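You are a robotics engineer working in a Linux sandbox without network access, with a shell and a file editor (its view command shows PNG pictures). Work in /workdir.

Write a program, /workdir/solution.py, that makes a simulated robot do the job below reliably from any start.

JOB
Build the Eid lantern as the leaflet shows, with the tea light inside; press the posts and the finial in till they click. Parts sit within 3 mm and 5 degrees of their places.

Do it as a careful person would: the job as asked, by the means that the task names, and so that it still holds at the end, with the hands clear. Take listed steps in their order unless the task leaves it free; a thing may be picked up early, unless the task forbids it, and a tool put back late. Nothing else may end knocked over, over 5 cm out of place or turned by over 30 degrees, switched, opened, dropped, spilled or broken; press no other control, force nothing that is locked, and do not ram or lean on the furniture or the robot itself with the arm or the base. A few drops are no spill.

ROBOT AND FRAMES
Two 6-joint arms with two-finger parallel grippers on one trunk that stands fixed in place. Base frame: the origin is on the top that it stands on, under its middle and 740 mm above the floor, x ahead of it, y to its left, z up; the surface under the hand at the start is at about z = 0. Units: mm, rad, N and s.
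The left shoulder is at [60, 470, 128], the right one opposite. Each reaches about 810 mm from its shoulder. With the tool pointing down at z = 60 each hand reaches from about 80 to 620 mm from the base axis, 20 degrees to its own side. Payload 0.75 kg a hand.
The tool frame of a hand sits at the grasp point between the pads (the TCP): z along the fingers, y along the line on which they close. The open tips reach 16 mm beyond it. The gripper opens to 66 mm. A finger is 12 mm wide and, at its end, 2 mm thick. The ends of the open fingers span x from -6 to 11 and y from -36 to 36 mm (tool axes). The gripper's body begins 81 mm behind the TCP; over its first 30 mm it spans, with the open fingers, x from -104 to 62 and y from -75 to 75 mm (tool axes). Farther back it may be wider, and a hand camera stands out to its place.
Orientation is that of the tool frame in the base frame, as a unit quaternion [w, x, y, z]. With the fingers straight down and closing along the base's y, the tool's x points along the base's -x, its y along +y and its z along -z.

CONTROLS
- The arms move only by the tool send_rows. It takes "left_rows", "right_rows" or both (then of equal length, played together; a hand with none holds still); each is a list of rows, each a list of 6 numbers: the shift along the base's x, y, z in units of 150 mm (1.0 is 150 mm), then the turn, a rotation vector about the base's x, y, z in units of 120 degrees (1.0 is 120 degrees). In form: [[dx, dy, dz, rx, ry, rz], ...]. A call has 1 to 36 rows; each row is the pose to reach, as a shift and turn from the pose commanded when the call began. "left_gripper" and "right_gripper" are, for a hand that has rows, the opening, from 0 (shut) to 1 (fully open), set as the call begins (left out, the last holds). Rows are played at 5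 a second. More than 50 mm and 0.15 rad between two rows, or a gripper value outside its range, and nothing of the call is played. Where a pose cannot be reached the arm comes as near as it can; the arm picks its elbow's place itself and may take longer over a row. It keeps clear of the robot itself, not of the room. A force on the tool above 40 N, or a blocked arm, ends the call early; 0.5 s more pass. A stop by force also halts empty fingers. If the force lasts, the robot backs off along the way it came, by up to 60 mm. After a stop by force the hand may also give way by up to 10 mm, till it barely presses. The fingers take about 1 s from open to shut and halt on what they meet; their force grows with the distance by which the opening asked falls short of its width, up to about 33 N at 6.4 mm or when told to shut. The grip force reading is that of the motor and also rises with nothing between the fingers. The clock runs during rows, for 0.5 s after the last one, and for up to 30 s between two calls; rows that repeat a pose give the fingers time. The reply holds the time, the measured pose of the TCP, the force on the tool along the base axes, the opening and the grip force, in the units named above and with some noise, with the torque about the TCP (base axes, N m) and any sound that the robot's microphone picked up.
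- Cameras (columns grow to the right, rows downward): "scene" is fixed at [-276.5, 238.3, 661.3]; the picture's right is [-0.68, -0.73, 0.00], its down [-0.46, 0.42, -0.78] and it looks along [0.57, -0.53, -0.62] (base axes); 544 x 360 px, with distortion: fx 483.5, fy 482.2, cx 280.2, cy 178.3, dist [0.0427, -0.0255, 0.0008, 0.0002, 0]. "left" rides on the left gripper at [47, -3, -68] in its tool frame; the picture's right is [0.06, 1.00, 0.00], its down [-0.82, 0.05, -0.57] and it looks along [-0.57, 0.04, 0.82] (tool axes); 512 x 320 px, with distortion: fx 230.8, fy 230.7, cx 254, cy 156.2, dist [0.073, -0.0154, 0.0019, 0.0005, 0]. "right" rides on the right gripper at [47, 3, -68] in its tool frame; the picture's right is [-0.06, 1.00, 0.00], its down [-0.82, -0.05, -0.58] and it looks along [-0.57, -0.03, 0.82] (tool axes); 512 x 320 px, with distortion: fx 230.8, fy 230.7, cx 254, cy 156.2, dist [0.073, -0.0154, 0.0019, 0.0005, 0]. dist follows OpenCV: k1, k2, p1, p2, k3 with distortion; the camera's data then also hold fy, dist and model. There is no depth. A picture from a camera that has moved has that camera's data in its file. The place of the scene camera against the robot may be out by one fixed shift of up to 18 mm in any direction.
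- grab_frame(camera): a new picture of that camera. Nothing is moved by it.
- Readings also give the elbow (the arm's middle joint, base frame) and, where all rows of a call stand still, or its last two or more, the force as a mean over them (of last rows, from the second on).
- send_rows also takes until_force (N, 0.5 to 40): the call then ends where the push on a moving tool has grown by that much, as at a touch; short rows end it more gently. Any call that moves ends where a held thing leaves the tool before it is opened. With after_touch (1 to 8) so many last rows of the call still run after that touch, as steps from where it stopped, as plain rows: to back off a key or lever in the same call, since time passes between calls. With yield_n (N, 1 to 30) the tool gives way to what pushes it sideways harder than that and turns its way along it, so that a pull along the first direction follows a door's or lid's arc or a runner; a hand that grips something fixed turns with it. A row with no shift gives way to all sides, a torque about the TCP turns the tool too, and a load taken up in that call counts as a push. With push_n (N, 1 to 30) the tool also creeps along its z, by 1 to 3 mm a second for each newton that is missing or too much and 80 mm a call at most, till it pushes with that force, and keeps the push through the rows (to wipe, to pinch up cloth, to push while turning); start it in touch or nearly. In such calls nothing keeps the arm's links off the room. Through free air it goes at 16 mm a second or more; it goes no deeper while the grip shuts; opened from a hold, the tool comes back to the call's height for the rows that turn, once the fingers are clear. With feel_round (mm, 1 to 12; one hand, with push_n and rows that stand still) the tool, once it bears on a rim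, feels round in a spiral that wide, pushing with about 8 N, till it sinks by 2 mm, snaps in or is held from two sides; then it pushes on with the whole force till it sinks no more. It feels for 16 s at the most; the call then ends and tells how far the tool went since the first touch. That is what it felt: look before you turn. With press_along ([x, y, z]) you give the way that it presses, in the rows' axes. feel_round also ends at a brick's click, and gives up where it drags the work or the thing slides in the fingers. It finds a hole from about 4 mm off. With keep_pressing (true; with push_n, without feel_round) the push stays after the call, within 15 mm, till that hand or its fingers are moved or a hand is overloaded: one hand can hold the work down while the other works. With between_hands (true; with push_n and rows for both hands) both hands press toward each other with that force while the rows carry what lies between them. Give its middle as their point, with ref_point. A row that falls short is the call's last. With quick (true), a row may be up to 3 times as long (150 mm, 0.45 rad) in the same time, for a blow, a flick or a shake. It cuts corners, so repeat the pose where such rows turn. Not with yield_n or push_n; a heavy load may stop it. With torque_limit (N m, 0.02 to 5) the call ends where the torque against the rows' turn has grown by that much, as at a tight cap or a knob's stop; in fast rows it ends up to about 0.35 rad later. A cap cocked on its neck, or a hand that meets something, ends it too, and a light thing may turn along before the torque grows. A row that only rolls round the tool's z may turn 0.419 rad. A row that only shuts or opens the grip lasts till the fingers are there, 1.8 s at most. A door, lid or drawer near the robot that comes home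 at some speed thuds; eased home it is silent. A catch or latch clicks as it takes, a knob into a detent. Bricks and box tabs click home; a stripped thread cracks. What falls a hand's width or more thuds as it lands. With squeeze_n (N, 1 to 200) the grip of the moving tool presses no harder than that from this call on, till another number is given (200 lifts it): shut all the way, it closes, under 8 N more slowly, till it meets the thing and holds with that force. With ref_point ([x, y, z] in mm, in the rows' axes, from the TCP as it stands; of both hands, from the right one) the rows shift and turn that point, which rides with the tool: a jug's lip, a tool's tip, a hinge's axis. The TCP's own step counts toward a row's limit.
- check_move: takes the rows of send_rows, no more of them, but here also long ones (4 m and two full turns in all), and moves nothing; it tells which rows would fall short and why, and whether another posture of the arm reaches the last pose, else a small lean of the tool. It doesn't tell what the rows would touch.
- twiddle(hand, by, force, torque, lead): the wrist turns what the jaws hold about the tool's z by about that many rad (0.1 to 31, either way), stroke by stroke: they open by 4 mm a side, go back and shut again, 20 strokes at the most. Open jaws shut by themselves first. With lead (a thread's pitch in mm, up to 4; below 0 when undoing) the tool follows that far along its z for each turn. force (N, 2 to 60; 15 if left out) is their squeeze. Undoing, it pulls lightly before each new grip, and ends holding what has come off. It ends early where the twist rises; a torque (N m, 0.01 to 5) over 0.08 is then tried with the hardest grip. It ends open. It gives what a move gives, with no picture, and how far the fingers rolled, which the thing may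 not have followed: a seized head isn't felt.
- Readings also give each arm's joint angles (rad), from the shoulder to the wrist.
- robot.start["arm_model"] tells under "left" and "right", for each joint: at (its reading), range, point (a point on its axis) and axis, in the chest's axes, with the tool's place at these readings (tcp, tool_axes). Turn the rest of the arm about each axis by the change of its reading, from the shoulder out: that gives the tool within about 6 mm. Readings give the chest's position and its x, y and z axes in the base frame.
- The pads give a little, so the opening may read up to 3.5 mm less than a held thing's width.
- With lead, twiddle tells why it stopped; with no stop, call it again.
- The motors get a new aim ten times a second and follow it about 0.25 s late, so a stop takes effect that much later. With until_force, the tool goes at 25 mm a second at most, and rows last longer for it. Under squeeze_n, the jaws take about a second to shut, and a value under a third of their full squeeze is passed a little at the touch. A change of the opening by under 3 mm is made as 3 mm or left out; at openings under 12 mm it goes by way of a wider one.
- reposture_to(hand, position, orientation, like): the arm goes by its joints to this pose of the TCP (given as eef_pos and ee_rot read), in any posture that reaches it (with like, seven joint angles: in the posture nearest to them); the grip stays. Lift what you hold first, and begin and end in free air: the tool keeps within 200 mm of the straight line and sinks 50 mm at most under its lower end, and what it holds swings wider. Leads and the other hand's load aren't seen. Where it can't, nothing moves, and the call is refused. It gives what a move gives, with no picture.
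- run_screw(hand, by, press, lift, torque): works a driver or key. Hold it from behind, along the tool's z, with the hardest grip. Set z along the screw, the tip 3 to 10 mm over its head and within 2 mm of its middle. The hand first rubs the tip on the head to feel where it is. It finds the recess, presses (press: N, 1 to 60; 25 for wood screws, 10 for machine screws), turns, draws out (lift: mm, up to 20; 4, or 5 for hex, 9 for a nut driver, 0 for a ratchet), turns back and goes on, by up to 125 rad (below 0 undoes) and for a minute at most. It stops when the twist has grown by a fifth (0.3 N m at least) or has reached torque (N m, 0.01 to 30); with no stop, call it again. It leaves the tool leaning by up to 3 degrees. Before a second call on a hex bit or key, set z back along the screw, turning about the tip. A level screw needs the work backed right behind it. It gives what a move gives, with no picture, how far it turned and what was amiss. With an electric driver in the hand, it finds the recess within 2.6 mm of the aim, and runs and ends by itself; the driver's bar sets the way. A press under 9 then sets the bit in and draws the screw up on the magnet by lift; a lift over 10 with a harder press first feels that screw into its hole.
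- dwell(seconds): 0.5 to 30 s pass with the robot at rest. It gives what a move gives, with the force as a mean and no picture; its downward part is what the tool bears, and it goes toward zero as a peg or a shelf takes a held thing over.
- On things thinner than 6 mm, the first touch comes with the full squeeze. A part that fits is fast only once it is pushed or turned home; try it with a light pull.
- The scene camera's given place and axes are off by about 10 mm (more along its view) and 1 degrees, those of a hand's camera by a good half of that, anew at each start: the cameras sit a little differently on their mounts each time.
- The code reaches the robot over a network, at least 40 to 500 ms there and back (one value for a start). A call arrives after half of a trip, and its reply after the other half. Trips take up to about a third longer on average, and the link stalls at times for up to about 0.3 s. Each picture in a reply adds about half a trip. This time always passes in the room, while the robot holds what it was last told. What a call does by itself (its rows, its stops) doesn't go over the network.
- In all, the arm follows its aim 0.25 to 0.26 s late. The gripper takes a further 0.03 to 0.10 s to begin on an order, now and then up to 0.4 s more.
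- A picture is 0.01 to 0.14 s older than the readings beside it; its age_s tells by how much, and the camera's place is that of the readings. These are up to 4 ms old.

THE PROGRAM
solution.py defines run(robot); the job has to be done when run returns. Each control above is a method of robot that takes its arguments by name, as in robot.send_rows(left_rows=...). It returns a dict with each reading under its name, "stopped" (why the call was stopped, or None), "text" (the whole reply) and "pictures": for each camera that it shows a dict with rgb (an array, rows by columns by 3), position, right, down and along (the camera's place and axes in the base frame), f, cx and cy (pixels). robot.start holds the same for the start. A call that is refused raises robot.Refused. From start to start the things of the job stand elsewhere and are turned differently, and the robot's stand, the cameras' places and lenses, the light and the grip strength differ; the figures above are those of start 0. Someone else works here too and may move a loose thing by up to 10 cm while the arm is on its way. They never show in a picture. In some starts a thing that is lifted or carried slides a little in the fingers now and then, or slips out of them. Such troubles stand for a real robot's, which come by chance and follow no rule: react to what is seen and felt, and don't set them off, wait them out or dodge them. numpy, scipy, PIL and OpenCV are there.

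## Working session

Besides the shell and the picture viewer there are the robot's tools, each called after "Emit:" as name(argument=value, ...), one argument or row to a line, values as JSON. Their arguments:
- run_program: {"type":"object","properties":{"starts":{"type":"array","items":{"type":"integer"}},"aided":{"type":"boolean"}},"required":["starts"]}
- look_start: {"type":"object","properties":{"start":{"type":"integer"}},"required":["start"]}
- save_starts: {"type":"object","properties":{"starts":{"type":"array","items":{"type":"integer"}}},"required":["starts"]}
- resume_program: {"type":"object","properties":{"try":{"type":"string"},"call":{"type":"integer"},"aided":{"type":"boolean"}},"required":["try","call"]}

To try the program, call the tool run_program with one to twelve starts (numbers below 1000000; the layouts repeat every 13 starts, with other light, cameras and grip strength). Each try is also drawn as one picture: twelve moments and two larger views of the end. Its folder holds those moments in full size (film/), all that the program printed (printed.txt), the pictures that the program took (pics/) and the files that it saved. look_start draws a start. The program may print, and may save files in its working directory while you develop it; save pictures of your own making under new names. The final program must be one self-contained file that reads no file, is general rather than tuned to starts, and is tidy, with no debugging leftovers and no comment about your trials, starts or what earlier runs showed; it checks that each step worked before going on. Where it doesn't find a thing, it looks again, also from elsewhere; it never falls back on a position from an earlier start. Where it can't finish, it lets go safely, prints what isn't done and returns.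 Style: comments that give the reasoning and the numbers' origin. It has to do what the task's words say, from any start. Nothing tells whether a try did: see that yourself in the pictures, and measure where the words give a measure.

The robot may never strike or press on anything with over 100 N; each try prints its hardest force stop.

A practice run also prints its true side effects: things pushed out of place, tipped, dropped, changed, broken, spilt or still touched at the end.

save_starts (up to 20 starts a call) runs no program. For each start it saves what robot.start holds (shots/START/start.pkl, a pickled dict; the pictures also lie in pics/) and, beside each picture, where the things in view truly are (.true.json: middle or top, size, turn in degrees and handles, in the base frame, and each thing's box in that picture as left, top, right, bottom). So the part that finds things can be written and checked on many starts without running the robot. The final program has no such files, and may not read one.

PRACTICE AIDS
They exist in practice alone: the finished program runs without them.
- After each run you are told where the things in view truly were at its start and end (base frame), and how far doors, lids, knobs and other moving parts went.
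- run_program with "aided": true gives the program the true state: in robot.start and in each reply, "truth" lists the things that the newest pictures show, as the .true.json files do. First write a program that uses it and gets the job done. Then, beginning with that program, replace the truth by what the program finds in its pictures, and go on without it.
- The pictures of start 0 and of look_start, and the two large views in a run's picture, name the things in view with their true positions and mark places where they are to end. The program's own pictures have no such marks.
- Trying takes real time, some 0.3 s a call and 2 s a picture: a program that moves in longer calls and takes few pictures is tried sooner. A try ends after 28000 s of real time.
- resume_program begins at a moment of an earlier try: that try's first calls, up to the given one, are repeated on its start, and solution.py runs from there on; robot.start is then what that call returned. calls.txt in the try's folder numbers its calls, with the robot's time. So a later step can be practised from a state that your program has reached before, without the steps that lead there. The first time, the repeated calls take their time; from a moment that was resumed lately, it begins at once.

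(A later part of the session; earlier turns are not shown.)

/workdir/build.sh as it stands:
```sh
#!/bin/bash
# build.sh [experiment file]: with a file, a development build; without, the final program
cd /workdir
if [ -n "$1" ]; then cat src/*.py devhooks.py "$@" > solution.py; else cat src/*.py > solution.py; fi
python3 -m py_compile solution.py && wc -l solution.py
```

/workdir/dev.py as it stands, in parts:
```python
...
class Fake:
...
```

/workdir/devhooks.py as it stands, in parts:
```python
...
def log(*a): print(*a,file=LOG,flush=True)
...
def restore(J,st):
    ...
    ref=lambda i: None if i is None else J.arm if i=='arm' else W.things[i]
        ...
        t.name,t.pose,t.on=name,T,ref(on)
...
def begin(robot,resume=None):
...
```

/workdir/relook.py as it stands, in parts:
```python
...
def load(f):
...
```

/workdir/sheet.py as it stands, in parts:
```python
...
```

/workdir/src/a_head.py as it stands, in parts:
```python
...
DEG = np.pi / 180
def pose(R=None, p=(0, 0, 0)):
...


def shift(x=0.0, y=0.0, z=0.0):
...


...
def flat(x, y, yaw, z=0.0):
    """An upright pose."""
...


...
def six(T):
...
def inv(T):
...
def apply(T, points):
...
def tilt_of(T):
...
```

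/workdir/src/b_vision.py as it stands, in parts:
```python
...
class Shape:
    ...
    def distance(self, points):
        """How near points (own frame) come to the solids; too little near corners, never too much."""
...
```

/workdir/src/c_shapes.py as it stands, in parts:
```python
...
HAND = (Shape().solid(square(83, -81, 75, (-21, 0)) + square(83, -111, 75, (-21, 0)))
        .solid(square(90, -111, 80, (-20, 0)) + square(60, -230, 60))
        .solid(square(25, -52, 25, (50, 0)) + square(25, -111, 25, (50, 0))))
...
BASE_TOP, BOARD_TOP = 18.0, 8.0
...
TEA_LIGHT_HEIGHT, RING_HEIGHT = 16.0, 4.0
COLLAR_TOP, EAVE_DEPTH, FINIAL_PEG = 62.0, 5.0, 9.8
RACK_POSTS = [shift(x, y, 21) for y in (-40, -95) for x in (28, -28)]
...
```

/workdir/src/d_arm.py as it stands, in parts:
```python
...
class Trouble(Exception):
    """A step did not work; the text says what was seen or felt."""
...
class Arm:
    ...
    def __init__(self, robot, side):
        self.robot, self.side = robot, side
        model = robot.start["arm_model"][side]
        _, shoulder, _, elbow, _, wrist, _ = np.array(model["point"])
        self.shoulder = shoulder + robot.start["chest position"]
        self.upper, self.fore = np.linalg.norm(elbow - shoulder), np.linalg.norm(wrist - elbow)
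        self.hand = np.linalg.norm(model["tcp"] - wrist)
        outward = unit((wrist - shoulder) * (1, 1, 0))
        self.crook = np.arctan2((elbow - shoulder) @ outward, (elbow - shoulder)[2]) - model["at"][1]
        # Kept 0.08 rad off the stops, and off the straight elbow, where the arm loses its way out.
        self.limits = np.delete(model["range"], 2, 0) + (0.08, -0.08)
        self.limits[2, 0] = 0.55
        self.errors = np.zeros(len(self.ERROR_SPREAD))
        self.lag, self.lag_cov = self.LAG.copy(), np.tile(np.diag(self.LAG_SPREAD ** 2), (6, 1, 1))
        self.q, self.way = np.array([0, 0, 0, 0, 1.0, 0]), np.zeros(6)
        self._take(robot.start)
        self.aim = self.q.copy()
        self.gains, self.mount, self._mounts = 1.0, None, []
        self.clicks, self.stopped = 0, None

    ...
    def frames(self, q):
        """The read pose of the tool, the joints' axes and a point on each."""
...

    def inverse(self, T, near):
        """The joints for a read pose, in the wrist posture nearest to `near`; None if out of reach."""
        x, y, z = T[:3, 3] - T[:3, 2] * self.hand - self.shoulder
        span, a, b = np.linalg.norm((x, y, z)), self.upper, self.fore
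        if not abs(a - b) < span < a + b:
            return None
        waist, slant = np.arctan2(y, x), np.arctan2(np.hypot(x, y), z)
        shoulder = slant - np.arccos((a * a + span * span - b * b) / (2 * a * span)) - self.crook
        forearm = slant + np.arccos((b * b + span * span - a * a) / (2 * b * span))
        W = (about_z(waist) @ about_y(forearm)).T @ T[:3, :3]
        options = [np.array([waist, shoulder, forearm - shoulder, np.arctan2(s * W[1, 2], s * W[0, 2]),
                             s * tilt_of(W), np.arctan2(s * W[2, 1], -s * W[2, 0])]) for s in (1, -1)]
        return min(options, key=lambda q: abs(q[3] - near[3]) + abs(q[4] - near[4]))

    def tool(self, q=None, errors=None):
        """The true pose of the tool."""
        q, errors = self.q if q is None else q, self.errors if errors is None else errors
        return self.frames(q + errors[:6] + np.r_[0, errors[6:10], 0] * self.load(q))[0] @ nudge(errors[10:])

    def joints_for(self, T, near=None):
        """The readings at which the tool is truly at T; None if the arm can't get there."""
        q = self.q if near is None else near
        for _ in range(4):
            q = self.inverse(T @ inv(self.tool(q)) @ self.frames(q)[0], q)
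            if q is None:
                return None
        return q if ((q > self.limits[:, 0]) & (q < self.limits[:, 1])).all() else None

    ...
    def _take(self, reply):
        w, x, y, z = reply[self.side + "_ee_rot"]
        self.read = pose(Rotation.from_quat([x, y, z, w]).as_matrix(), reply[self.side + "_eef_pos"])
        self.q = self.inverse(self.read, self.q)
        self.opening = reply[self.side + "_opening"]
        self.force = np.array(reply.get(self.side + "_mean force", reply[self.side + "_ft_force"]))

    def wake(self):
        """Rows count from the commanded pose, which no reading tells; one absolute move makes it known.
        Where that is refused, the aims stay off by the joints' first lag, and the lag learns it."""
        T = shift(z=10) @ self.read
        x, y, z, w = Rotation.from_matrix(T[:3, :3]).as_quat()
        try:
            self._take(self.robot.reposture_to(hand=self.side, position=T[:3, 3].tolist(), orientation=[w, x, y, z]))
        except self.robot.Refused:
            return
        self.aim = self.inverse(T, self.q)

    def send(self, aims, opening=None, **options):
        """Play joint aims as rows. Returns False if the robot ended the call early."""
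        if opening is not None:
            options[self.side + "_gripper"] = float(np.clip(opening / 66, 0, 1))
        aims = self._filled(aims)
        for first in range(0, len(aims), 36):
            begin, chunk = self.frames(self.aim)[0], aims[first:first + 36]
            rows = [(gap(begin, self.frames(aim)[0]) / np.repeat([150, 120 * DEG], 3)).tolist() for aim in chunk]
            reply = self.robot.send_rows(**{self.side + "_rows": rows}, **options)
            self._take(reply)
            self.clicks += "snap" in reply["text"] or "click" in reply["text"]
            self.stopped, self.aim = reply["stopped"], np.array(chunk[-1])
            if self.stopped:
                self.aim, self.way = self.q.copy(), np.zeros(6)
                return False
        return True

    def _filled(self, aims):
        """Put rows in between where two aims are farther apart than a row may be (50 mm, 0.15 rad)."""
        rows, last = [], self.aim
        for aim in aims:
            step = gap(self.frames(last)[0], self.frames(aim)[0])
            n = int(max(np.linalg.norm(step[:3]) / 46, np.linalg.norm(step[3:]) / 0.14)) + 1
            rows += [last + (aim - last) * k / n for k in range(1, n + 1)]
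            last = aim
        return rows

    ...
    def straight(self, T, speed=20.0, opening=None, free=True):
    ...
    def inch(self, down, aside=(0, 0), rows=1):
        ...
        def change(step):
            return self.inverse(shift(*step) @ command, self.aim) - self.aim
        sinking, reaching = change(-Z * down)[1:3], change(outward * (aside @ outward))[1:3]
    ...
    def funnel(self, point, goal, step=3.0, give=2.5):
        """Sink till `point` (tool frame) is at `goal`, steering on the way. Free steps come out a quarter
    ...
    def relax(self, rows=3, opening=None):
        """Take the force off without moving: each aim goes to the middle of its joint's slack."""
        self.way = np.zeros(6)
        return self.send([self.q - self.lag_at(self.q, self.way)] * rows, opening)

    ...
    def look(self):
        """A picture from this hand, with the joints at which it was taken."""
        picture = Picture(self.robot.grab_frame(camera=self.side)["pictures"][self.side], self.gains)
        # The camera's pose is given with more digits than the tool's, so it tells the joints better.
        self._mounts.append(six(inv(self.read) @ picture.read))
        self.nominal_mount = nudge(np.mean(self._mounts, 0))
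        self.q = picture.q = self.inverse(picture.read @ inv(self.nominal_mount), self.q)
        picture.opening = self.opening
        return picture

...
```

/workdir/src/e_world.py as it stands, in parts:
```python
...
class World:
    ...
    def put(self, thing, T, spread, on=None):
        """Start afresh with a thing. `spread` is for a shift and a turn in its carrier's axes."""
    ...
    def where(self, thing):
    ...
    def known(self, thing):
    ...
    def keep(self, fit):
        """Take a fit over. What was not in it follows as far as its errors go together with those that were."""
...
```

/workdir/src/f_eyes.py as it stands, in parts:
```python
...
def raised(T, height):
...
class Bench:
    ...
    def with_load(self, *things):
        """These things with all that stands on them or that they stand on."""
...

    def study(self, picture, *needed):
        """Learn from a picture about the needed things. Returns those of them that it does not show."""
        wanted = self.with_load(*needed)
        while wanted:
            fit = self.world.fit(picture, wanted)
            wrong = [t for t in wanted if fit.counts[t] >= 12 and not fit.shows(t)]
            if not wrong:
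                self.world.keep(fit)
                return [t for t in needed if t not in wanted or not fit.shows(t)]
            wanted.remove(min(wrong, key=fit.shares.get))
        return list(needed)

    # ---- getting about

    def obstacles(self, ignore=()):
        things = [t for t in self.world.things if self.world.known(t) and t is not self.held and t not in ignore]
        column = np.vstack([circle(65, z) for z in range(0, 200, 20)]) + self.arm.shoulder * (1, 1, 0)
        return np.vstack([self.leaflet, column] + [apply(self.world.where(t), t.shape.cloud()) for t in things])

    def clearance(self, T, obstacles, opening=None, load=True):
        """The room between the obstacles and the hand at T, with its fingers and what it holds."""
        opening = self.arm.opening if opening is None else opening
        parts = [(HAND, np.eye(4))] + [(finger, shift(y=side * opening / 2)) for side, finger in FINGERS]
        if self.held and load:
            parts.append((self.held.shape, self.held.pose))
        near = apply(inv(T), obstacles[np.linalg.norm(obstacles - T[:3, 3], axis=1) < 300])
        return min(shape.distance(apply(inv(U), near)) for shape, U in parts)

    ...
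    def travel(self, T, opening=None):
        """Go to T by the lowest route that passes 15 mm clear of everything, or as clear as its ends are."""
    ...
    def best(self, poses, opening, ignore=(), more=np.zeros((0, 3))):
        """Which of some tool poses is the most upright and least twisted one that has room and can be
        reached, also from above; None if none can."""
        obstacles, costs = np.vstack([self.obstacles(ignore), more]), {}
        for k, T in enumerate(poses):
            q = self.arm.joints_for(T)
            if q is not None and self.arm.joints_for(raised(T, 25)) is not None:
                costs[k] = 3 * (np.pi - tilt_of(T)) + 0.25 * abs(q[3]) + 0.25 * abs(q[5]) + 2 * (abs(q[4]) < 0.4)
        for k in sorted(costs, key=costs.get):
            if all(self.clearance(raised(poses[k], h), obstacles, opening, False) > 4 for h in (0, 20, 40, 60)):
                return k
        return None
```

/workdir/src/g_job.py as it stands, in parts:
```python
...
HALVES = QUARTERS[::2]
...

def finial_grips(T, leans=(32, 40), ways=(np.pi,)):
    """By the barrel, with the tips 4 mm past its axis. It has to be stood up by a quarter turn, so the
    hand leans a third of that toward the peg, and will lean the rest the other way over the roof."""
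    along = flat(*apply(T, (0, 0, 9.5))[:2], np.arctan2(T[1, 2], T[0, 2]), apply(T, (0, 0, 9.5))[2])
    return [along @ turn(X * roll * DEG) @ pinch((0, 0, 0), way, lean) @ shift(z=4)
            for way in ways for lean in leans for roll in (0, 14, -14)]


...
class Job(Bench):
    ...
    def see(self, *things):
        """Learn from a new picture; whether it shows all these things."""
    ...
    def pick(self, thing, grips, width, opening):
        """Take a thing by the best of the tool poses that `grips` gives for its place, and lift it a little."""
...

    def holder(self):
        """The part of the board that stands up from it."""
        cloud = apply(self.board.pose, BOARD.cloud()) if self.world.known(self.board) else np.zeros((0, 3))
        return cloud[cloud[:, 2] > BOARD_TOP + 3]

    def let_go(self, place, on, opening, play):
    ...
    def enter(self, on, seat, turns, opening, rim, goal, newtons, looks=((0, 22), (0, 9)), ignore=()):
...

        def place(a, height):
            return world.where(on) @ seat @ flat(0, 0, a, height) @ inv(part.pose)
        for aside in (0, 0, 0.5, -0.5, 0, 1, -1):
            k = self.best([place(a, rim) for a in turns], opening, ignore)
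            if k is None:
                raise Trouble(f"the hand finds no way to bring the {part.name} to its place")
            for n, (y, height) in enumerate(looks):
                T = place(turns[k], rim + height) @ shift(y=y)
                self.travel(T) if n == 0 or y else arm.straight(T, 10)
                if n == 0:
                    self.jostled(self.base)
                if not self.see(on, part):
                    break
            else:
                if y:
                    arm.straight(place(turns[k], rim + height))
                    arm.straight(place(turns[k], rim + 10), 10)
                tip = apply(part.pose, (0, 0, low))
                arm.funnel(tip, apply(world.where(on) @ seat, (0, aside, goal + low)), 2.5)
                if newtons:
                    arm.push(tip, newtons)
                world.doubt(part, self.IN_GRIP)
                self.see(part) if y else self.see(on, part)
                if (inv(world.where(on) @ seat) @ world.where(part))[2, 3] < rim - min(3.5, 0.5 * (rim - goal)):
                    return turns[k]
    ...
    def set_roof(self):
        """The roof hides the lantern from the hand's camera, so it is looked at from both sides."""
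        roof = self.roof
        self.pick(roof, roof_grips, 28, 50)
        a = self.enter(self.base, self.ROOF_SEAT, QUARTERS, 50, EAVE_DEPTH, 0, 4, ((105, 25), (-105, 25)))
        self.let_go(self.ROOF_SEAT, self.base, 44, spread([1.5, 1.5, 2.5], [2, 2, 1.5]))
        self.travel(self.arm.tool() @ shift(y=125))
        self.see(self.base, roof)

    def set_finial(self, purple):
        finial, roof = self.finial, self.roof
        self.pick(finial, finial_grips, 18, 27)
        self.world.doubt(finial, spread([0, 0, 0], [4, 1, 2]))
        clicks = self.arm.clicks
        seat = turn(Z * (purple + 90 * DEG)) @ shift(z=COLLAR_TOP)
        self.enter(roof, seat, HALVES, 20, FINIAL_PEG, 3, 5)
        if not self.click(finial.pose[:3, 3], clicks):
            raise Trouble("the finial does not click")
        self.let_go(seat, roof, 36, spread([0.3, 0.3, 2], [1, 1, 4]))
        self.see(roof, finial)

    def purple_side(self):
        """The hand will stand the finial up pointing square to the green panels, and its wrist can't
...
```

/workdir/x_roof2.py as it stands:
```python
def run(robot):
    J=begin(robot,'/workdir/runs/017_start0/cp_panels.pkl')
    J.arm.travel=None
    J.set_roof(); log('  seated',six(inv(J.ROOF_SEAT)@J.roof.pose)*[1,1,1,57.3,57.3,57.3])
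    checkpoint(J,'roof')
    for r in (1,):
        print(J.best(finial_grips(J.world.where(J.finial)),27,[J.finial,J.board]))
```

View /workdir/runs/019_start0/fit_009.jpg

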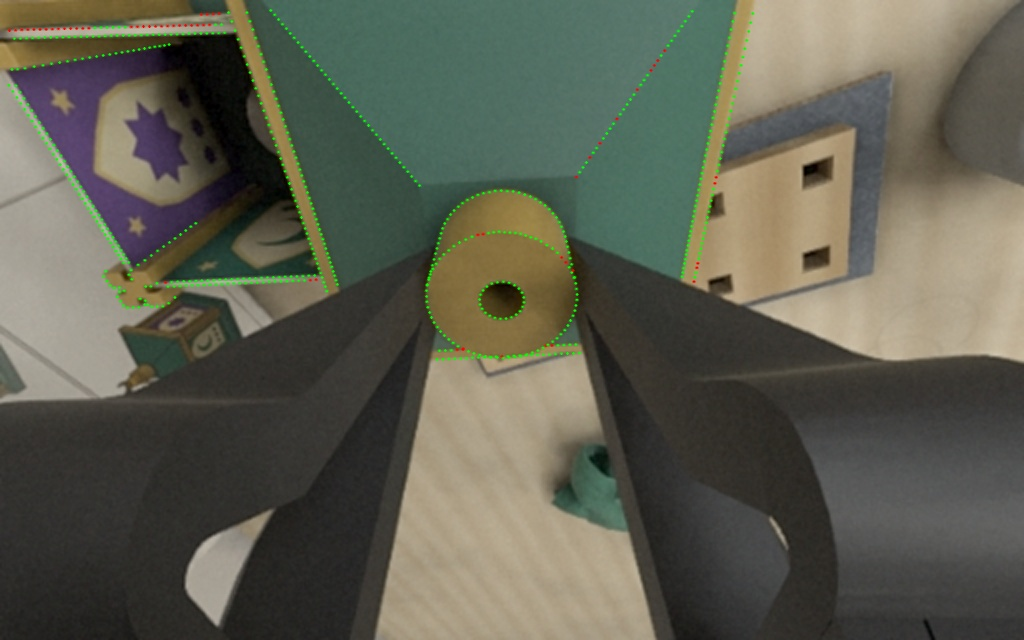

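```bash
cd /workdir && python3 - <<'EOF'
p='/workdir/src/f_eyes.py'; s=open(p).read()
old=s[s.index("    def study(self"):s.index("    # ---- getting about")]
new='''    def study(self, picture, *needed):
        """Learn from a picture about the needed things. Returns those of them that it does not show;
        one that is hidden counts as shown by two things that stand on it."""
        wanted = self.with_load(*needed)
        while wanted:
            fit = self.world.fit(picture, wanted)
            wrong = [t for t in wanted if fit.counts[t] >= 12 and not fit.shows(t)]
            if not wrong:
                self.world.keep(fit)
                shown = [t for t in wanted if fit.shows(t)]
                return [t for t in needed if t not in shown and sum(s.on is t for s in shown) < 2]
            wanted.remove(min(wrong, key=fit.shares.get))
        return list(needed)

'''
s=s.replace(old,new); open(p,'w').write(s)
p='/workdir/src/g_job.py'; s=open(p).read()
s=s.replace("@ shift(y=y)\n","@ shift(abs(y) / 4, y)\n").replace("((105, 25), (-105, 25))","((110, 35), (-110, 35))")
s=s.replace("                    arm.straight(place(turns[k], rim + height))\n","                    arm.straight(place(turns[k], rim + 25))\n")
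open(p,'w').write(s)
EOF
./build.sh x_roof2.py
```

```text
1547 solution.py
```

Emit:
resume_program(
  try="017_start0",
  call=281,
  aided=true,
)

```text
start 0: the program ran to its end; ended at 471 s after 27 calls; force stops 0; side effects: none; picture: runs/020_start0/film.png
truly, at the start (base frame, mm): lantern base middle [360.0, -145.0, 11.0], turned -20.0 degrees; green lantern panel middle [330.0, 8.0, 57.0], turned -94.0 degrees; purple lantern panel middle [296.0, 11.0, 57.0], turned -94.0 degrees; purple lantern panel middle [228.0, 16.0, 57.0], turned -94.0 degrees; green lantern panel middle [262.0, 14.0, 57.0], turned -94.0 degrees; battery tea light middle [132.0, -168.0, 18.0], turned -154.0 degrees; lantern roof middle [304.0, -445.0, 37.0], turned -145.0 degrees; lantern post middle [125.0, 53.0, 65.0], turned -94.0 degrees; lantern post middle [121.0, -3.0, 65.0], turned -94.0 degrees; lantern post middle [180.0, 48.0, 65.0], turned -94.0 degrees; lantern post middle [176.0, -8.0, 65.0], turned -94.0 degrees; crescent finial middle [378.0, -266.0, 9.0], turned 87.0 degrees; lantern parts rack middle [218.0, 17.0, 11.0], turned -94.0 degrees; green t-shirt middle [254.0, 258.0, 23.0], its own corners (two of the hem, then the upper outer ends) [[165.0, 238.0, 2.0], [235.0, 179.0, 15.0], [309.0, 170.0, 11.0], [219.0, 359.0, 1.0]], the middle of its top edge [361.0, 225.0, 14.0], 24% lying open; lantern parts board middle [282.0, -347.0, 10.0], turned -95.0 degrees; lantern leaflet middle [569.0, -170.0, 133.0], turned -90.0 degrees
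truly, at the end (base frame, mm): lantern base middle [358.0, -147.0, 11.0], turned -21.0 degrees; purple lantern panel middle [318.0, -132.0, 67.0], turned -110.0 degrees; lantern roof middle [357.0, -148.0, 142.0], turned -111.0 degrees; lantern post middle [303.0, -172.0, 62.0], turned -111.0 degrees; lantern post middle [412.0, -123.0, 62.0], turned -110.0 degrees; lantern post middle [333.0, -93.0, 62.0], turned -111.0 degrees; crescent finial middle [378.0, -266.0, 9.0], turned 87.0 degrees; lantern parts rack middle [217.0, 14.0, 11.0], turned -94.0 degrees; green t-shirt middle [254.0, 258.0, 23.0], its own corners (two of the hem, then the upper outer ends) [[165.0, 238.0, 2.0], [235.0, 179.0, 15.0], [309.0, 170.0, 11.0], [219.0, 359.0, 1.0]], the middle of its top edge [361.0, 225.0, 14.0], 24% lying open; lantern parts board middle [282.0, -347.0, 10.0], turned -95.0 degrees; lantern leaflet middle [569.0, -170.0, 133.0], turned -90.0 degrees
None
```

```bash
cd /workdir && cut -c1-220 runs/020_start0/log.txt | tail -22; python3 sheet.py tmp/s.png 2 0.6 $(ls runs/020_start0/fit_*.jpg | tail -4)
```

```text
  8  444.1 travel   held [-27.7  111.61 151.12] [ 0.15 -0.06 -0.07] F [-1.7 -3.7 -2.4] o27.0  
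  9   look base 1.00/6 post 0.91/22 post 0.87/94 green  0.89/65 purple 0.96/57 green  0.87/23 tea li 0.00/11 roof 0.95/433 s1.9  grip [-0.42 -0.53 -0.2   0.5  -0.05  0.22] -> held [-27.64 110.9  151.78] [-0.43 -0.09 -0.0
 10  447.8 travel   held [ -27.91 -110.3   151.68] [ 0.17 -0.02  0.1 ] F [-2.6 -1.6 -2.7] o27.0  
 11   look base 1.00/1 post 0.79/29 post 0.84/97 purple 0.79/78 green  0.93/72 green  0.86/44 roof 0.96/431 s2.7  grip [ 0.09  0.05 -0.04 -0.03  0.09 -0.01] -> held [ -28.3  -109.5   152.13] [ 0.2   0.31 -0.01]
 12  451.7 straight held [  0.8    1.18 141.82] [ 0.35  0.03 -0.02] F [3.  2.3 0.3] o27.0  
 13  453.2 straight held [ -0.55  -0.68 127.73] [-0.09  0.21 -0.18] F [2.1 2.9 0.1] o27.0  
 14  454.4 inch     held [  0.15  -0.42 127.02] [-0.16  0.12 -0.19] F [2.  2.8 1.2] o27.0  
 15  455.6 inch     held [  0.13  -0.1  124.22] [-0.16  0.12 -0.22] F [2.2 2.1 0.4] o27.0  
 16  456.8 inch     held [  0.34   0.08 122.1 ] [-0.22  0.03 -0.25] F [2.  2.  0.2] o27.0  
 17  458.0 inch     held [  0.42   0.43 120.3 ] [-0.22  0.03 -0.27] F [2.8 2.6 0. ] o27.0  
 18  459.2 inch     held [  0.5    0.41 117.3 ] [-0.2  -0.13 -0.31] F [1.2 2.6 0.3] o27.0  
 19  460.4 inch     held [  0.26   0.21 115.7 ] [-0.2  -0.13 -0.33] F [1.9 3.5 0.7] o27.0  
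 20  461.7 inch     held [ -0.09   0.28 113.1 ] [-0.2  -0.13 -0.36] F [1.5 2.4 1.4] o27.0  
 21  463.3 push     held [ -0.7    0.59 111.01] [-0.14 -0.03 -0.38] F [0.2 0.1 6. ] o27.0  
 22   look roof 0.90/434 s0.2  grip [-0.06  0.08  0.06 -0.11 -0.04 -0.04] -> held [ -0.79   0.66 110.97] [-0.06 -0.01 -0.29]
 23  465.1 relax    tool [ 351.6 -134.7  170.5] F [ 1.5  1.  -0.2] o27.0  
 24  466.7 relax    tool [ 351.5 -134.9  170.7] F [-0.1 -0.7 -0.7] o44.0  
 25  468.7 straight tool [ 351.2 -135.1  215.9] F [-3.4 -2.8 -2.7] o44.0  
 26  470.8 travel   tool [234.3 -91.1 216. ] F [1.8 3.4 0.5] o44.0  
 27   look base 1.00/4 post 1.00/29 post 1.00/26 purple 1.00/22 roof 0.96/331 s1.2   -> tool [234.8 -91.2 216.2]
  seated [-0.28  0.2  -2.48  0.14 -0.05 -0.26]
== checkpoint roof call 27 t 470.8
```

View /workdir/tmp/s.png

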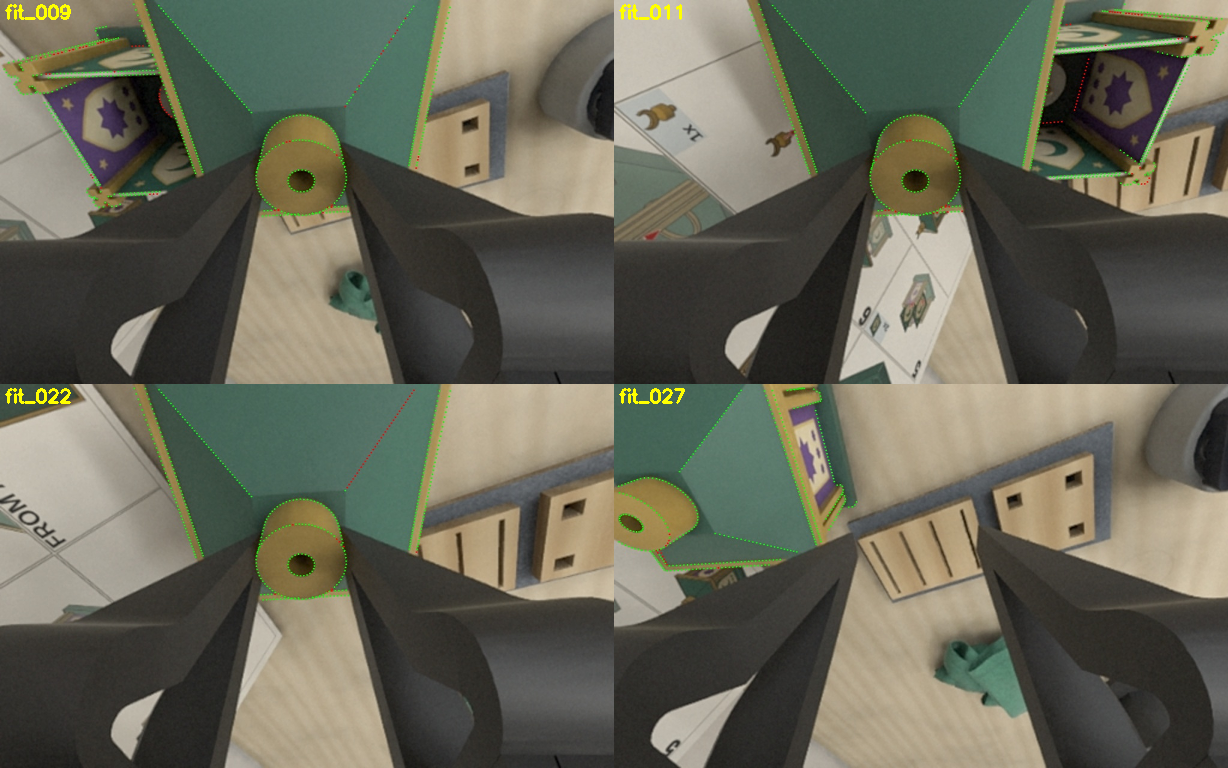

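```bash
cd /workdir && sed -i 's/COLLAR_TOP, EAVE_DEPTH, FINIAL_PEG = 62.0, 5.0, 9.8/COLLAR_TOP, EAVE_DEPTH, FINIAL_PEG = 62.0, 7.0, 9.8/' src/c_shapes.py && python3 - <<'EOF'
p='/workdir/src/g_job.py'; s=open(p).read()
s=s.replace('''    def holder(self):''','''    def move_aside(self, thing, any_grips, grips, width, opening):
        """Put a small thing down on the nearest free spot where the hand can take it by `grips`."""
        arm, world = self.arm, self.world
        here = world.where(thing)[:3, 3]
        self.pick(thing, any_grips, width, opening)
        others = [t for t in world.things if world.known(t) and t.on is None]
        spots = [np.array([x, y, 0.0]) for x in range(120, 460, 30) for y in range(-540, -60, 30)]
        for spot in sorted(spots, key=lambda p: np.linalg.norm(p - here)):
            outward = (spot - arm.shoulder)[:2]
            if not 230 < np.linalg.norm(outward) < 470 or np.linalg.norm(spot - self.base.pose[:3, 3]) < 210:
                continue
            if min(t.shape.distance(apply(inv(t.pose), [spot + 4 * Z])) for t in others) < 50:
                continue
            # Its top is turned toward the shoulder, give or take 60 degrees.
            lies = [flat(*spot[:2], np.arctan2(*-outward[::-1]) + a * DEG) @ thing.shape.rest for a in (0, 30, -30, 60, -60)]
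            lies = [T for T in lies if self.best(grips(T), opening, [self.board], self.holder()) is not None]
            k = self.best([T @ inv(thing.pose) for T in lies], opening)
            if k is not None:
                self.travel(raised(lies[k] @ inv(thing.pose), 25))
                self.see(thing)
                arm.straight(raised(lies[k] @ inv(thing.pose), 8), 10)
                arm.funnel(thing.pose[:3, 3], lies[k][:3, 3] - 3 * Z)
                return self.let_go(lies[k], None, opening, self.sweep_spread[thing])
        raise Trouble(f"there is no free spot for the {thing.name}")

    def holder(self):''')
s=s.replace('''        self.pick(finial, finial_grips, 18, 27)
''','''        if self.best(finial_grips(self.world.where(finial)), 27, [finial, self.board], self.holder()) is None:
            self.move_aside(finial, lambda T: finial_grips(T, range(-45, 46, 15), HALVES), finial_grips, 18, 27)
        self.pick(finial, finial_grips, 18, 27)
''')
open(p,'w').write(s)
EOF
cat > x_fin.py <<'EOF'
def run(robot):
    J=begin(robot,'/workdir/runs/020_start0/cp_roof.pkl')
    J.world.put(J.board,flat(282-5,-347+9,-95*DEG+0.025),J.ON_TABLE)
    print(J.purple_side())
    J.set_finial(0.0); log('  seated',six(J.finial.pose)*[1,1,1,57.3,57.3,57.3])
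EOF
./build.sh x_fin.py; tail -1 runs/020_start0/calls.txt
```

```text
1572 solution.py
308 471.1 s grab_frame
```

Emit:
resume_program(
  try="020_start0",
  call=308,
  aided=true,
)

```text
start 0: the program crashed; ended at 518 s after 20 calls; force stops 0; side effects: none; picture: runs/021_start0/film.png
truly, at the start (base frame, mm): lantern base middle [360.0, -145.0, 11.0], turned -20.0 degrees; green lantern panel middle [330.0, 8.0, 57.0], turned -94.0 degrees; purple lantern panel middle [296.0, 11.0, 57.0], turned -94.0 degrees; purple lantern panel middle [228.0, 16.0, 57.0], turned -94.0 degrees; green lantern panel middle [262.0, 14.0, 57.0], turned -94.0 degrees; battery tea light middle [132.0, -168.0, 18.0], turned -154.0 degrees; lantern roof middle [304.0, -445.0, 37.0], turned -145.0 degrees; lantern post middle [125.0, 53.0, 65.0], turned -94.0 degrees; lantern post middle [121.0, -3.0, 65.0], turned -94.0 degrees; lantern post middle [180.0, 48.0, 65.0], turned -94.0 degrees; lantern post middle [176.0, -8.0, 65.0], turned -94.0 degrees; crescent finial middle [378.0, -266.0, 9.0], turned 87.0 degrees; lantern parts rack middle [218.0, 17.0, 11.0], turned -94.0 degrees; green t-shirt middle [254.0, 258.0, 23.0], its own corners (two of the hem, then the upper outer ends) [[165.0, 238.0, 2.0], [235.0, 179.0, 15.0], [309.0, 170.0, 11.0], [219.0, 359.0, 1.0]], the middle of its top edge [361.0, 225.0, 14.0], 24% lying open; lantern parts board middle [282.0, -347.0, 10.0], turned -95.0 degrees; lantern leaflet middle [569.0, -170.0, 133.0], turned -90.0 degrees
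truly, at the end (base frame, mm): lantern base middle [358.0, -147.0, 11.0], turned -21.0 degrees; purple lantern panel middle [318.0, -132.0, 67.0], turned -110.0 degrees; lantern roof middle [357.0, -148.0, 142.0], turned -111.0 degrees; lantern post middle [303.0, -172.0, 62.0], turned -111.0 degrees; lantern post middle [412.0, -123.0, 62.0], turned -110.0 degrees; lantern post middle [333.0, -93.0, 62.0], turned -111.0 degrees; crescent finial middle [355.0, -470.0, 8.0], turned -152.0 degrees; green t-shirt middle [254.0, 258.0, 23.0], its own corners (two of the hem, then the upper outer ends) [[165.0, 238.0, 2.0], [235.0, 179.0, 15.0], [309.0, 170.0, 11.0], [219.0, 359.0, 1.0]], the middle of its top edge [361.0, 225.0, 14.0], 24% lying open; lantern leaflet middle [569.0, -170.0, 133.0], turned -90.0 degrees; lantern parts board middle [286.0, -345.0, 10.0], turned -95.0 degrees
1.5707963267948966
Traceback (most recent call last):
  File "solution.py", line 1572, in run
    J.set_finial(0.0); log('  seated',six(J.finial.pose)*[1,1,1,57.3,57.3,57.3])
    ~~~~~~~~~~~~^^^^^
  File "solution.py", line 1471, in set_finial
    self.pick(finial, finial_grips, 18, 27)
    ~~~~~~~~~^^^^^^^^^^^^^^^^^^^^^^^^^^^^^^
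  File "solution.py", line 1333, in pick
    self.search(root)
    ~~~~~~~~~~~^^^^^^
  File "solution.py", line 1149, in search
    self.travel(self.view_pose(*view), None if self.held else 66)
    ~~~~~~~~~~~^^^^^^^^^^^^^^^^^^^^^^^^^^^^^^^^^^^^^^^^^^^^^^^^^^
  File "solution.py", line 1220, in travel
    if not arm.follow(self.route(T, level, 45), opening):
           ~~~~~~~~~~^^^^^^^^^^^^^^^^^^^^^^^^^^^^^^^^^^^
  File "solution.py", line 749, in follow
    if not self.send(aims + aims[-1:], opening):
           ~~~~~~~~~^^^^^^^^^^^^^^^^^^^^^^^^^^^
  File "solution.py", line 1507, in <lambda>
    setattr(cls,name,lambda s,*a,**k:f(old,s,*a,**k))
                                     ~^^^^^^^^^^^^^^
  File "solution.py", line 1519, in _
    ok=old(s,aims,opening,**k); r=s.robot.last
  File "solution.py", line 712, in send
    reply = self.robot.send_rows(**{self.side + "_rows": rows}, **options)
  File "solution.py", line 1496, in call
    s.n+=1; r=getattr(s.r,name)(**kw)
              ~~~~~~~~~~~~~~~~~^^^^^^
Refused: row 16 steps farther than a row can; nothing moved
```

```bash
cd /workdir && cut -c1-220 runs/021_start0/log.txt | tail -22; python3 sheet.py tmp/s.png 2 0.6 $(ls runs/021_start0/fit_*.jpg | tail -4)
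```

```text
  1  477.5 travel   tool [ 360.  -255.8   72.1] F [0.1 0.1 1.2] o27.0  
  2   look finial 0.80/56 s2.9   -> tool [ 360.6 -255.9   72.6]
  3  480.1 straight tool [ 359.8 -256.2   30.5] F [-0.4  0.7  1.1] o27.0  
  4   look finial 0.78/100 s2.2   -> tool [ 360.5 -256.2   30.1]
  5  481.8 straight tool [ 363.8 -255.7   20.2] F [-7.4 -3.6 17.7] o26.9  
  6  483.6 relax    tool [ 364.3 -256.2   18.5] F [1.7 0.3 1.7] o16.0  
  7  485.7 straight held [-104.11  -48.68   32.37] [94.57 18.49 14.42] F [-0.3 -0.4 -2.1] o16.0  
  9  498.3 travel   held [-317.7  -125.57   30.03] [ 86.1  -32.99 -32.89] F [-2.8  1.2  0.9] o16.0  
 10   look finial 0.73/98 s1.9  grip [-0.52 -0.21  0.61 -1.55  0.85  0.16] -> held [-317.27 -125.82   29.57] [ 85.62 -33.3  -34.89]
 11  500.3 straight held [-318.11 -124.52   16.37] [ 85.73 -32.98 -32.96] F [-4.3  1.3  3.6] o16.0  
 12  501.5 inch     held [-318.05 -124.71   16.18] [ 85.73 -33.09 -32.99] F [-6.8  2.1  9.4] o16.0  
 13  502.7 inch     held [-317.53 -125.     15.7 ] [ 85.71 -33.34 -32.8 ] F [-9.5  3.1 15.5] o16.0  
 14  503.9 relax    tool [ 361.7 -476.3   25. ] F [-1.1  0.8  5. ] o16.0  
 15  505.6 relax    tool [ 361.7 -476.3   25. ] F [-0.3  0.3  2.2] o27.0  
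 16  507.6 straight tool [ 362.1 -475.9   67.3] F [ 1.8 -0.9 -1.2] o27.0  
 18  517.5 travel   tool [ 549.5 -457.3  313.1] F [ 2.6  0.4 -0.7] o27.0  right hand out of reach, approached as far as the arm can: row 3 (row 3: joint 6 at its end (1 is at the shoulder); short by 9.0 mm and 0.14 rad)
 19   look  s0.0 MISSING ['finial']  -> tool [ 549.9 -457.7  312.3]
```

View /workdir/tmp/s.png

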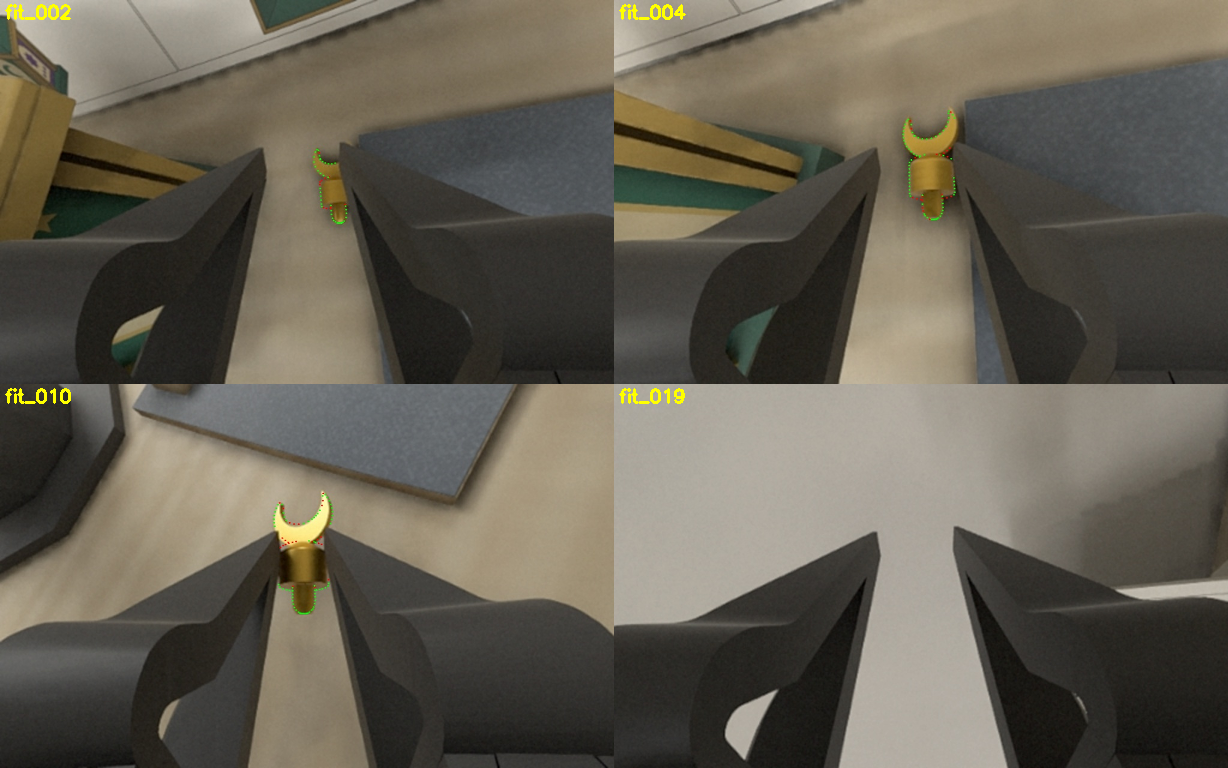

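```bash
cd /workdir && python3 - <<'EOF'
from relook import *
for n in (2,4,10,19):
    J,p,need=load('/workdir/runs/021_start0/look_%03d.pkl'%n); print(n,p.q,'aim',J.arm.aim, 'tilt',180-tilt_of(J.arm.tool())/DEG)
print(Fake(0).start['arm_model']['right']['range'])
J,p,need=load('/workdir/runs/021_start0/look_010.pkl')
print([k for k in Fake(0).start])
EOF
```

```text
2 [ 0.88 -0.06  2.46 -1.51  0.5  -0.83] aim [ 0.88 -0.06  2.45 -1.5   0.5  -0.83] tilt 46.64131614535401
4 [ 0.86  0.08  2.51 -1.9   0.47 -0.45] aim [ 0.85  0.07  2.51 -1.92  0.47 -0.43] tilt 46.47154009039937
10 [-0.31  0.53  1.76 -2.75 -1.7  -2.38] aim [-0.3   0.52  1.75  0.39  1.7   0.77] tilt 53.59193100880212
19 [ 0.09 -0.18  1.97 -1.25  0.17 -0.09] aim [ 0.37 -0.12  2.34 -0.75  0.96  1.86] tilt 73.74526214743348
[[-3.05433, 3.05433], [-1.81514, 1.22173], [0.0, 0.0], [0.03491, 3.10669], [-3.05433, 3.05433], [-1.8326, 2.19911], [-3.05433, 3.05433]]
['stopped', 'text', 't', 'left_eef_pos', 'left_ee_rot', 'left_ft_force', 'left_wrist_torque', 'left_opening', 'left_grip_force', 'left_joint angles', 'left_elbow', 'right_eef_pos', 'right_ee_rot', 'right_ft_force', 'right_wrist_torque', 'right_opening', 'right_grip_force', 'right_joint angles', 'right_elbow', 'chest position', 'chest axes', 'pictures', 'arm_model']
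```

```bash
cd /workdir && python3 - <<'EOF'
p='/workdir/src/d_arm.py'; s=open(p).read()
s=s.replace('''    def inverse(self, T, near):
        """The joints for a read pose, in the wrist posture nearest to `near`; None if out of reach."""''','''    def inverse(self, T):
        """The joints for a read pose, with the wrist bent the way that it is; None if out of reach."""''')
old=s[s.index("        options = [np.array([waist"):s.index("    def tool(self")]
s=s.replace(old,'''        s = self.bend
        return np.array([waist, shoulder, forearm - shoulder, np.arctan2(s * W[1, 2], s * W[0, 2]),
                         s * tilt_of(W), np.arctan2(s * W[2, 1], -s * W[2, 0])])

''')
s=s.replace("q = self.inverse(T @ inv(self.tool(q)) @ self.frames(q)[0], q)","q = self.inverse(T @ inv(self.tool(q)) @ self.frames(q)[0])")
s=s.replace("        return q if ((q > self.limits[:, 0]) & (q < self.limits[:, 1])).all() else None",
"""        # With the wrist nearly straight, its two rolling joints would have to swing wildly.
        return q if ((q > self.limits[:, 0]) & (q < self.limits[:, 1])).all() and abs(q[4]) > 0.3 else None""")
s=s.replace("        self.q = self.inverse(self.read, self.q)\n","        self.bend = np.copysign(1, reply[self.side + \"_joint angles\"][5])\n        self.q = self.inverse(self.read)\n")
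s=s.replace("        self.q, self.way = np.array([0, 0, 0, 0, 1.0, 0]), np.zeros(6)\n","        self.way = np.zeros(6)\n")
s=s.replace("self.aim = self.inverse(T, self.q)","self.aim = self.inverse(T)")
s=s.replace("self.inverse(shift(*step) @ command, self.aim) - self.aim","self.inverse(shift(*step) @ command) - self.aim")
s=s.replace("self.inverse(picture.read @ inv(self.nominal_mount), self.q)","self.inverse(picture.read @ inv(self.nominal_mount))")
s=s.replace('''            self.stopped, self.aim = reply["stopped"], np.array(chunk[-1])
''','''            self.stopped = reply["stopped"] or ("out of reach" if "out of reach" in reply["text"] else None)
            self.aim = np.array(chunk[-1])
''')
s=s.replace("n = int(max(np.linalg.norm(step[:3]) / 46, np.linalg.norm(step[3:]) / 0.14)) + 1","n = int(max(np.linalg.norm(step[:3]) / 46, np.linalg.norm(step[3:]) / 0.14, abs(aim - last).max() / 0.2)) + 1")
open(p,'w').write(s)
p='/workdir/src/f_eyes.py'; s=open(p).read()
s=s.replace(" + 2 * (abs(q[4]) < 0.4)"," + 2 * (abs(q[4]) < 0.5)")
s=s.replace('''        return min(shape.distance(apply(inv(U), near)) for shape, U in parts)''','''        over_table = apply(T, HAND.corners)[:, 2].min() - BOARD_TOP
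        return min([over_table] + [shape.distance(apply(inv(U), near)) for shape, U in parts])''')
s=s.replace("The room between the obstacles and the hand at T","The room between the table or the obstacles and the hand at T")
open(p,'w').write(s)
p='/workdir/src/g_job.py'; s=open(p).read()
s=s.replace("leans=(32, 40)","leans=(32,)")
open(p,'w').write(s)
EOF
grep -n "inverse(" src/*.py; ./build.sh x_fin.py
```

```text
src/d_arm.py:87:    def inverse(self, T):
src/d_arm.py:110:            q = self.inverse(T @ inv(self.tool(q)) @ self.frames(q)[0])
src/d_arm.py:122:        self.q = self.inverse(self.read)
src/d_arm.py:135:        self.aim = self.inverse(T)
src/d_arm.py:229:            return self.inverse(shift(*step) @ command) - self.aim
src/d_arm.py:280:        self.q = picture.q = self.inverse(picture.read @ inv(self.nominal_mount))
1576 solution.py
```

Emit:
resume_program(
  try="020_start0",
  call=308,
  aided=true,
)

```text
start 0: the program crashed; ended at 471 s after 0 calls; force stops 0; side effects: none; picture: runs/022_start0/film.png
truly, at the start (base frame, mm): lantern base middle [360.0, -145.0, 11.0], turned -20.0 degrees; green lantern panel middle [330.0, 8.0, 57.0], turned -94.0 degrees; purple lantern panel middle [296.0, 11.0, 57.0], turned -94.0 degrees; purple lantern panel middle [228.0, 16.0, 57.0], turned -94.0 degrees; green lantern panel middle [262.0, 14.0, 57.0], turned -94.0 degrees; battery tea light middle [132.0, -168.0, 18.0], turned -154.0 degrees; lantern roof middle [304.0, -445.0, 37.0], turned -145.0 degrees; lantern post middle [125.0, 53.0, 65.0], turned -94.0 degrees; lantern post middle [121.0, -3.0, 65.0], turned -94.0 degrees; lantern post middle [180.0, 48.0, 65.0], turned -94.0 degrees; lantern post middle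 [176.0, -8.0, 65.0], turned -94.0 degrees; crescent finial middle [378.0, -266.0, 9.0], turned 87.0 degrees; lantern parts rack middle [218.0, 17.0, 11.0], turned -94.0 degrees; green t-shirt middle [254.0, 258.0, 23.0], its own corners (two of the hem, then the upper outer ends) [[165.0, 238.0, 2.0], [235.0, 179.0, 15.0], [309.0, 170.0, 11.0], [219.0, 359.0, 1.0]], the middle of its top edge [361.0, 225.0, 14.0], 24% lying open; lantern parts board middle [282.0, -347.0, 10.0], turned -95.0 degrees; lantern leaflet middle [569.0, -170.0, 133.0], turned -90.0 degrees
truly, at the end (base frame, mm): lantern base middle [358.0, -147.0, 11.0], turned -21.0 degrees; purple lantern panel middle [318.0, -132.0, 67.0], turned -110.0 degrees; lantern roof middle [357.0, -148.0, 142.0], turned -111.0 degrees; lantern post middle [303.0, -172.0, 62.0], turned -111.0 degrees; lantern post middle [412.0, -123.0, 62.0], turned -110.0 degrees; lantern post middle [333.0, -93.0, 62.0], turned -111.0 degrees; crescent finial middle [378.0, -266.0, 9.0], turned 87.0 degrees; lantern parts rack middle [217.0, 14.0, 11.0], turned -94.0 degrees; green t-shirt middle [254.0, 258.0, 23.0], its own corners (two of the hem, then the upper outer ends) [[165.0, 238.0, 2.0], [235.0, 179.0, 15.0], [309.0, 170.0, 11.0], [219.0, 359.0, 1.0]], the middle of its top edge [361.0, 225.0, 14.0], 24% lying open; lantern parts board middle [282.0, -347.0, 10.0], turned -95.0 degrees; lantern leaflet middle [569.0, -170.0, 133.0], turned -90.0 degrees
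1.5707963267948966
Traceback (most recent call last):
  File "solution.py", line 1576, in run
    J.set_finial(0.0); log('  seated',six(J.finial.pose)*[1,1,1,57.3,57.3,57.3])
    ~~~~~~~~~~~~^^^^^
  File "solution.py", line 1474, in set_finial
    self.move_aside(finial, lambda T: finial_grips(T, range(-45, 46, 15), HALVES), finial_grips, 18, 27)
    ~~~~~~~~~~~~~~~^^^^^^^^^^^^^^^^^^^^^^^^^^^^^^^^^^^^^^^^^^^^^^^^^^^^^^^^^^^^^^^^^^^^^^^^^^^^^^^^^^^^^
  File "solution.py", line 1352, in move_aside
    self.pick(thing, any_grips, width, opening)
    ~~~~~~~~~^^^^^^^^^^^^^^^^^^^^^^^^^^^^^^^^^^
  File "solution.py", line 1330, in pick
    raise Trouble(f"the hand finds no way to the {thing.name}")
<run_path>.Trouble: the hand finds no way to the finial
```

```bash
cd /workdir && cat > t8.py <<'EOF'
from relook import *
J=Job(Fake(0)); restore(J,pickle.load(open('runs/020_start0/cp_roof.pkl','rb')))
ob=J.obstacles([J.finial,J.board]); F=J.world.where(J.finial)
print(apply(inv(J.base.pose),F[:3,3]), F[:3,2])
for way in HALVES:
  for lean in range(-45,46,15):
    o=[]
    for T in finial_grips(F,(lean,),(way,)):
        q=J.arm.joints_for(T)
        o.append('%s c%4.0f'%('  --  ' if q is None else 'q4 %.1f'%q[4],min(J.clearance(raised(T,h),ob,27,False) for h in (0,20,40,60))))
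    print(round(way),lean,' | '.join(o))
EOF
python3 t8.py
```

```text
[-106.53  -48.52   10.33] [ 0.99 -0.08 -0.13]
0 -45 q4 1.7 c -59 | q4 1.7 c -58 | q4 1.8 c -59
0 -30 q4 1.5 c -28 | q4 1.4 c -28 | q4 1.6 c -34
0 -15 q4 1.2 c -15 | q4 1.1 c  -4 | q4 1.4 c -18
0 0 q4 0.9 c -13 | q4 0.7 c  -4 | q4 1.1 c -27
0 15 q4 0.7 c -15 | q4 0.4 c  -2 | q4 0.9 c -25
0 30 q4 0.5 c -14 |   --   c   2 | q4 0.8 c -32
0 45 q4 0.6 c -13 | q4 0.5 c -12 | q4 0.8 c -30
3 -45 q4 0.7 c -12 | q4 0.5 c -30 | q4 0.8 c -30
3 -30 q4 0.5 c -14 |   --   c   2 | q4 0.8 c -32
3 -15 q4 0.7 c -15 | q4 0.4 c  -2 | q4 0.9 c -29
3 0 q4 0.9 c -13 | q4 0.7 c  -4 | q4 1.1 c -27
3 15 q4 1.2 c -15 | q4 1.0 c  -4 | q4 1.4 c -24
3 30 q4 1.5 c -15 | q4 1.4 c  -1 | q4 1.6 c -15
3 45 q4 1.7 c -42 | q4 1.6 c -40 | q4 1.8 c -45
```

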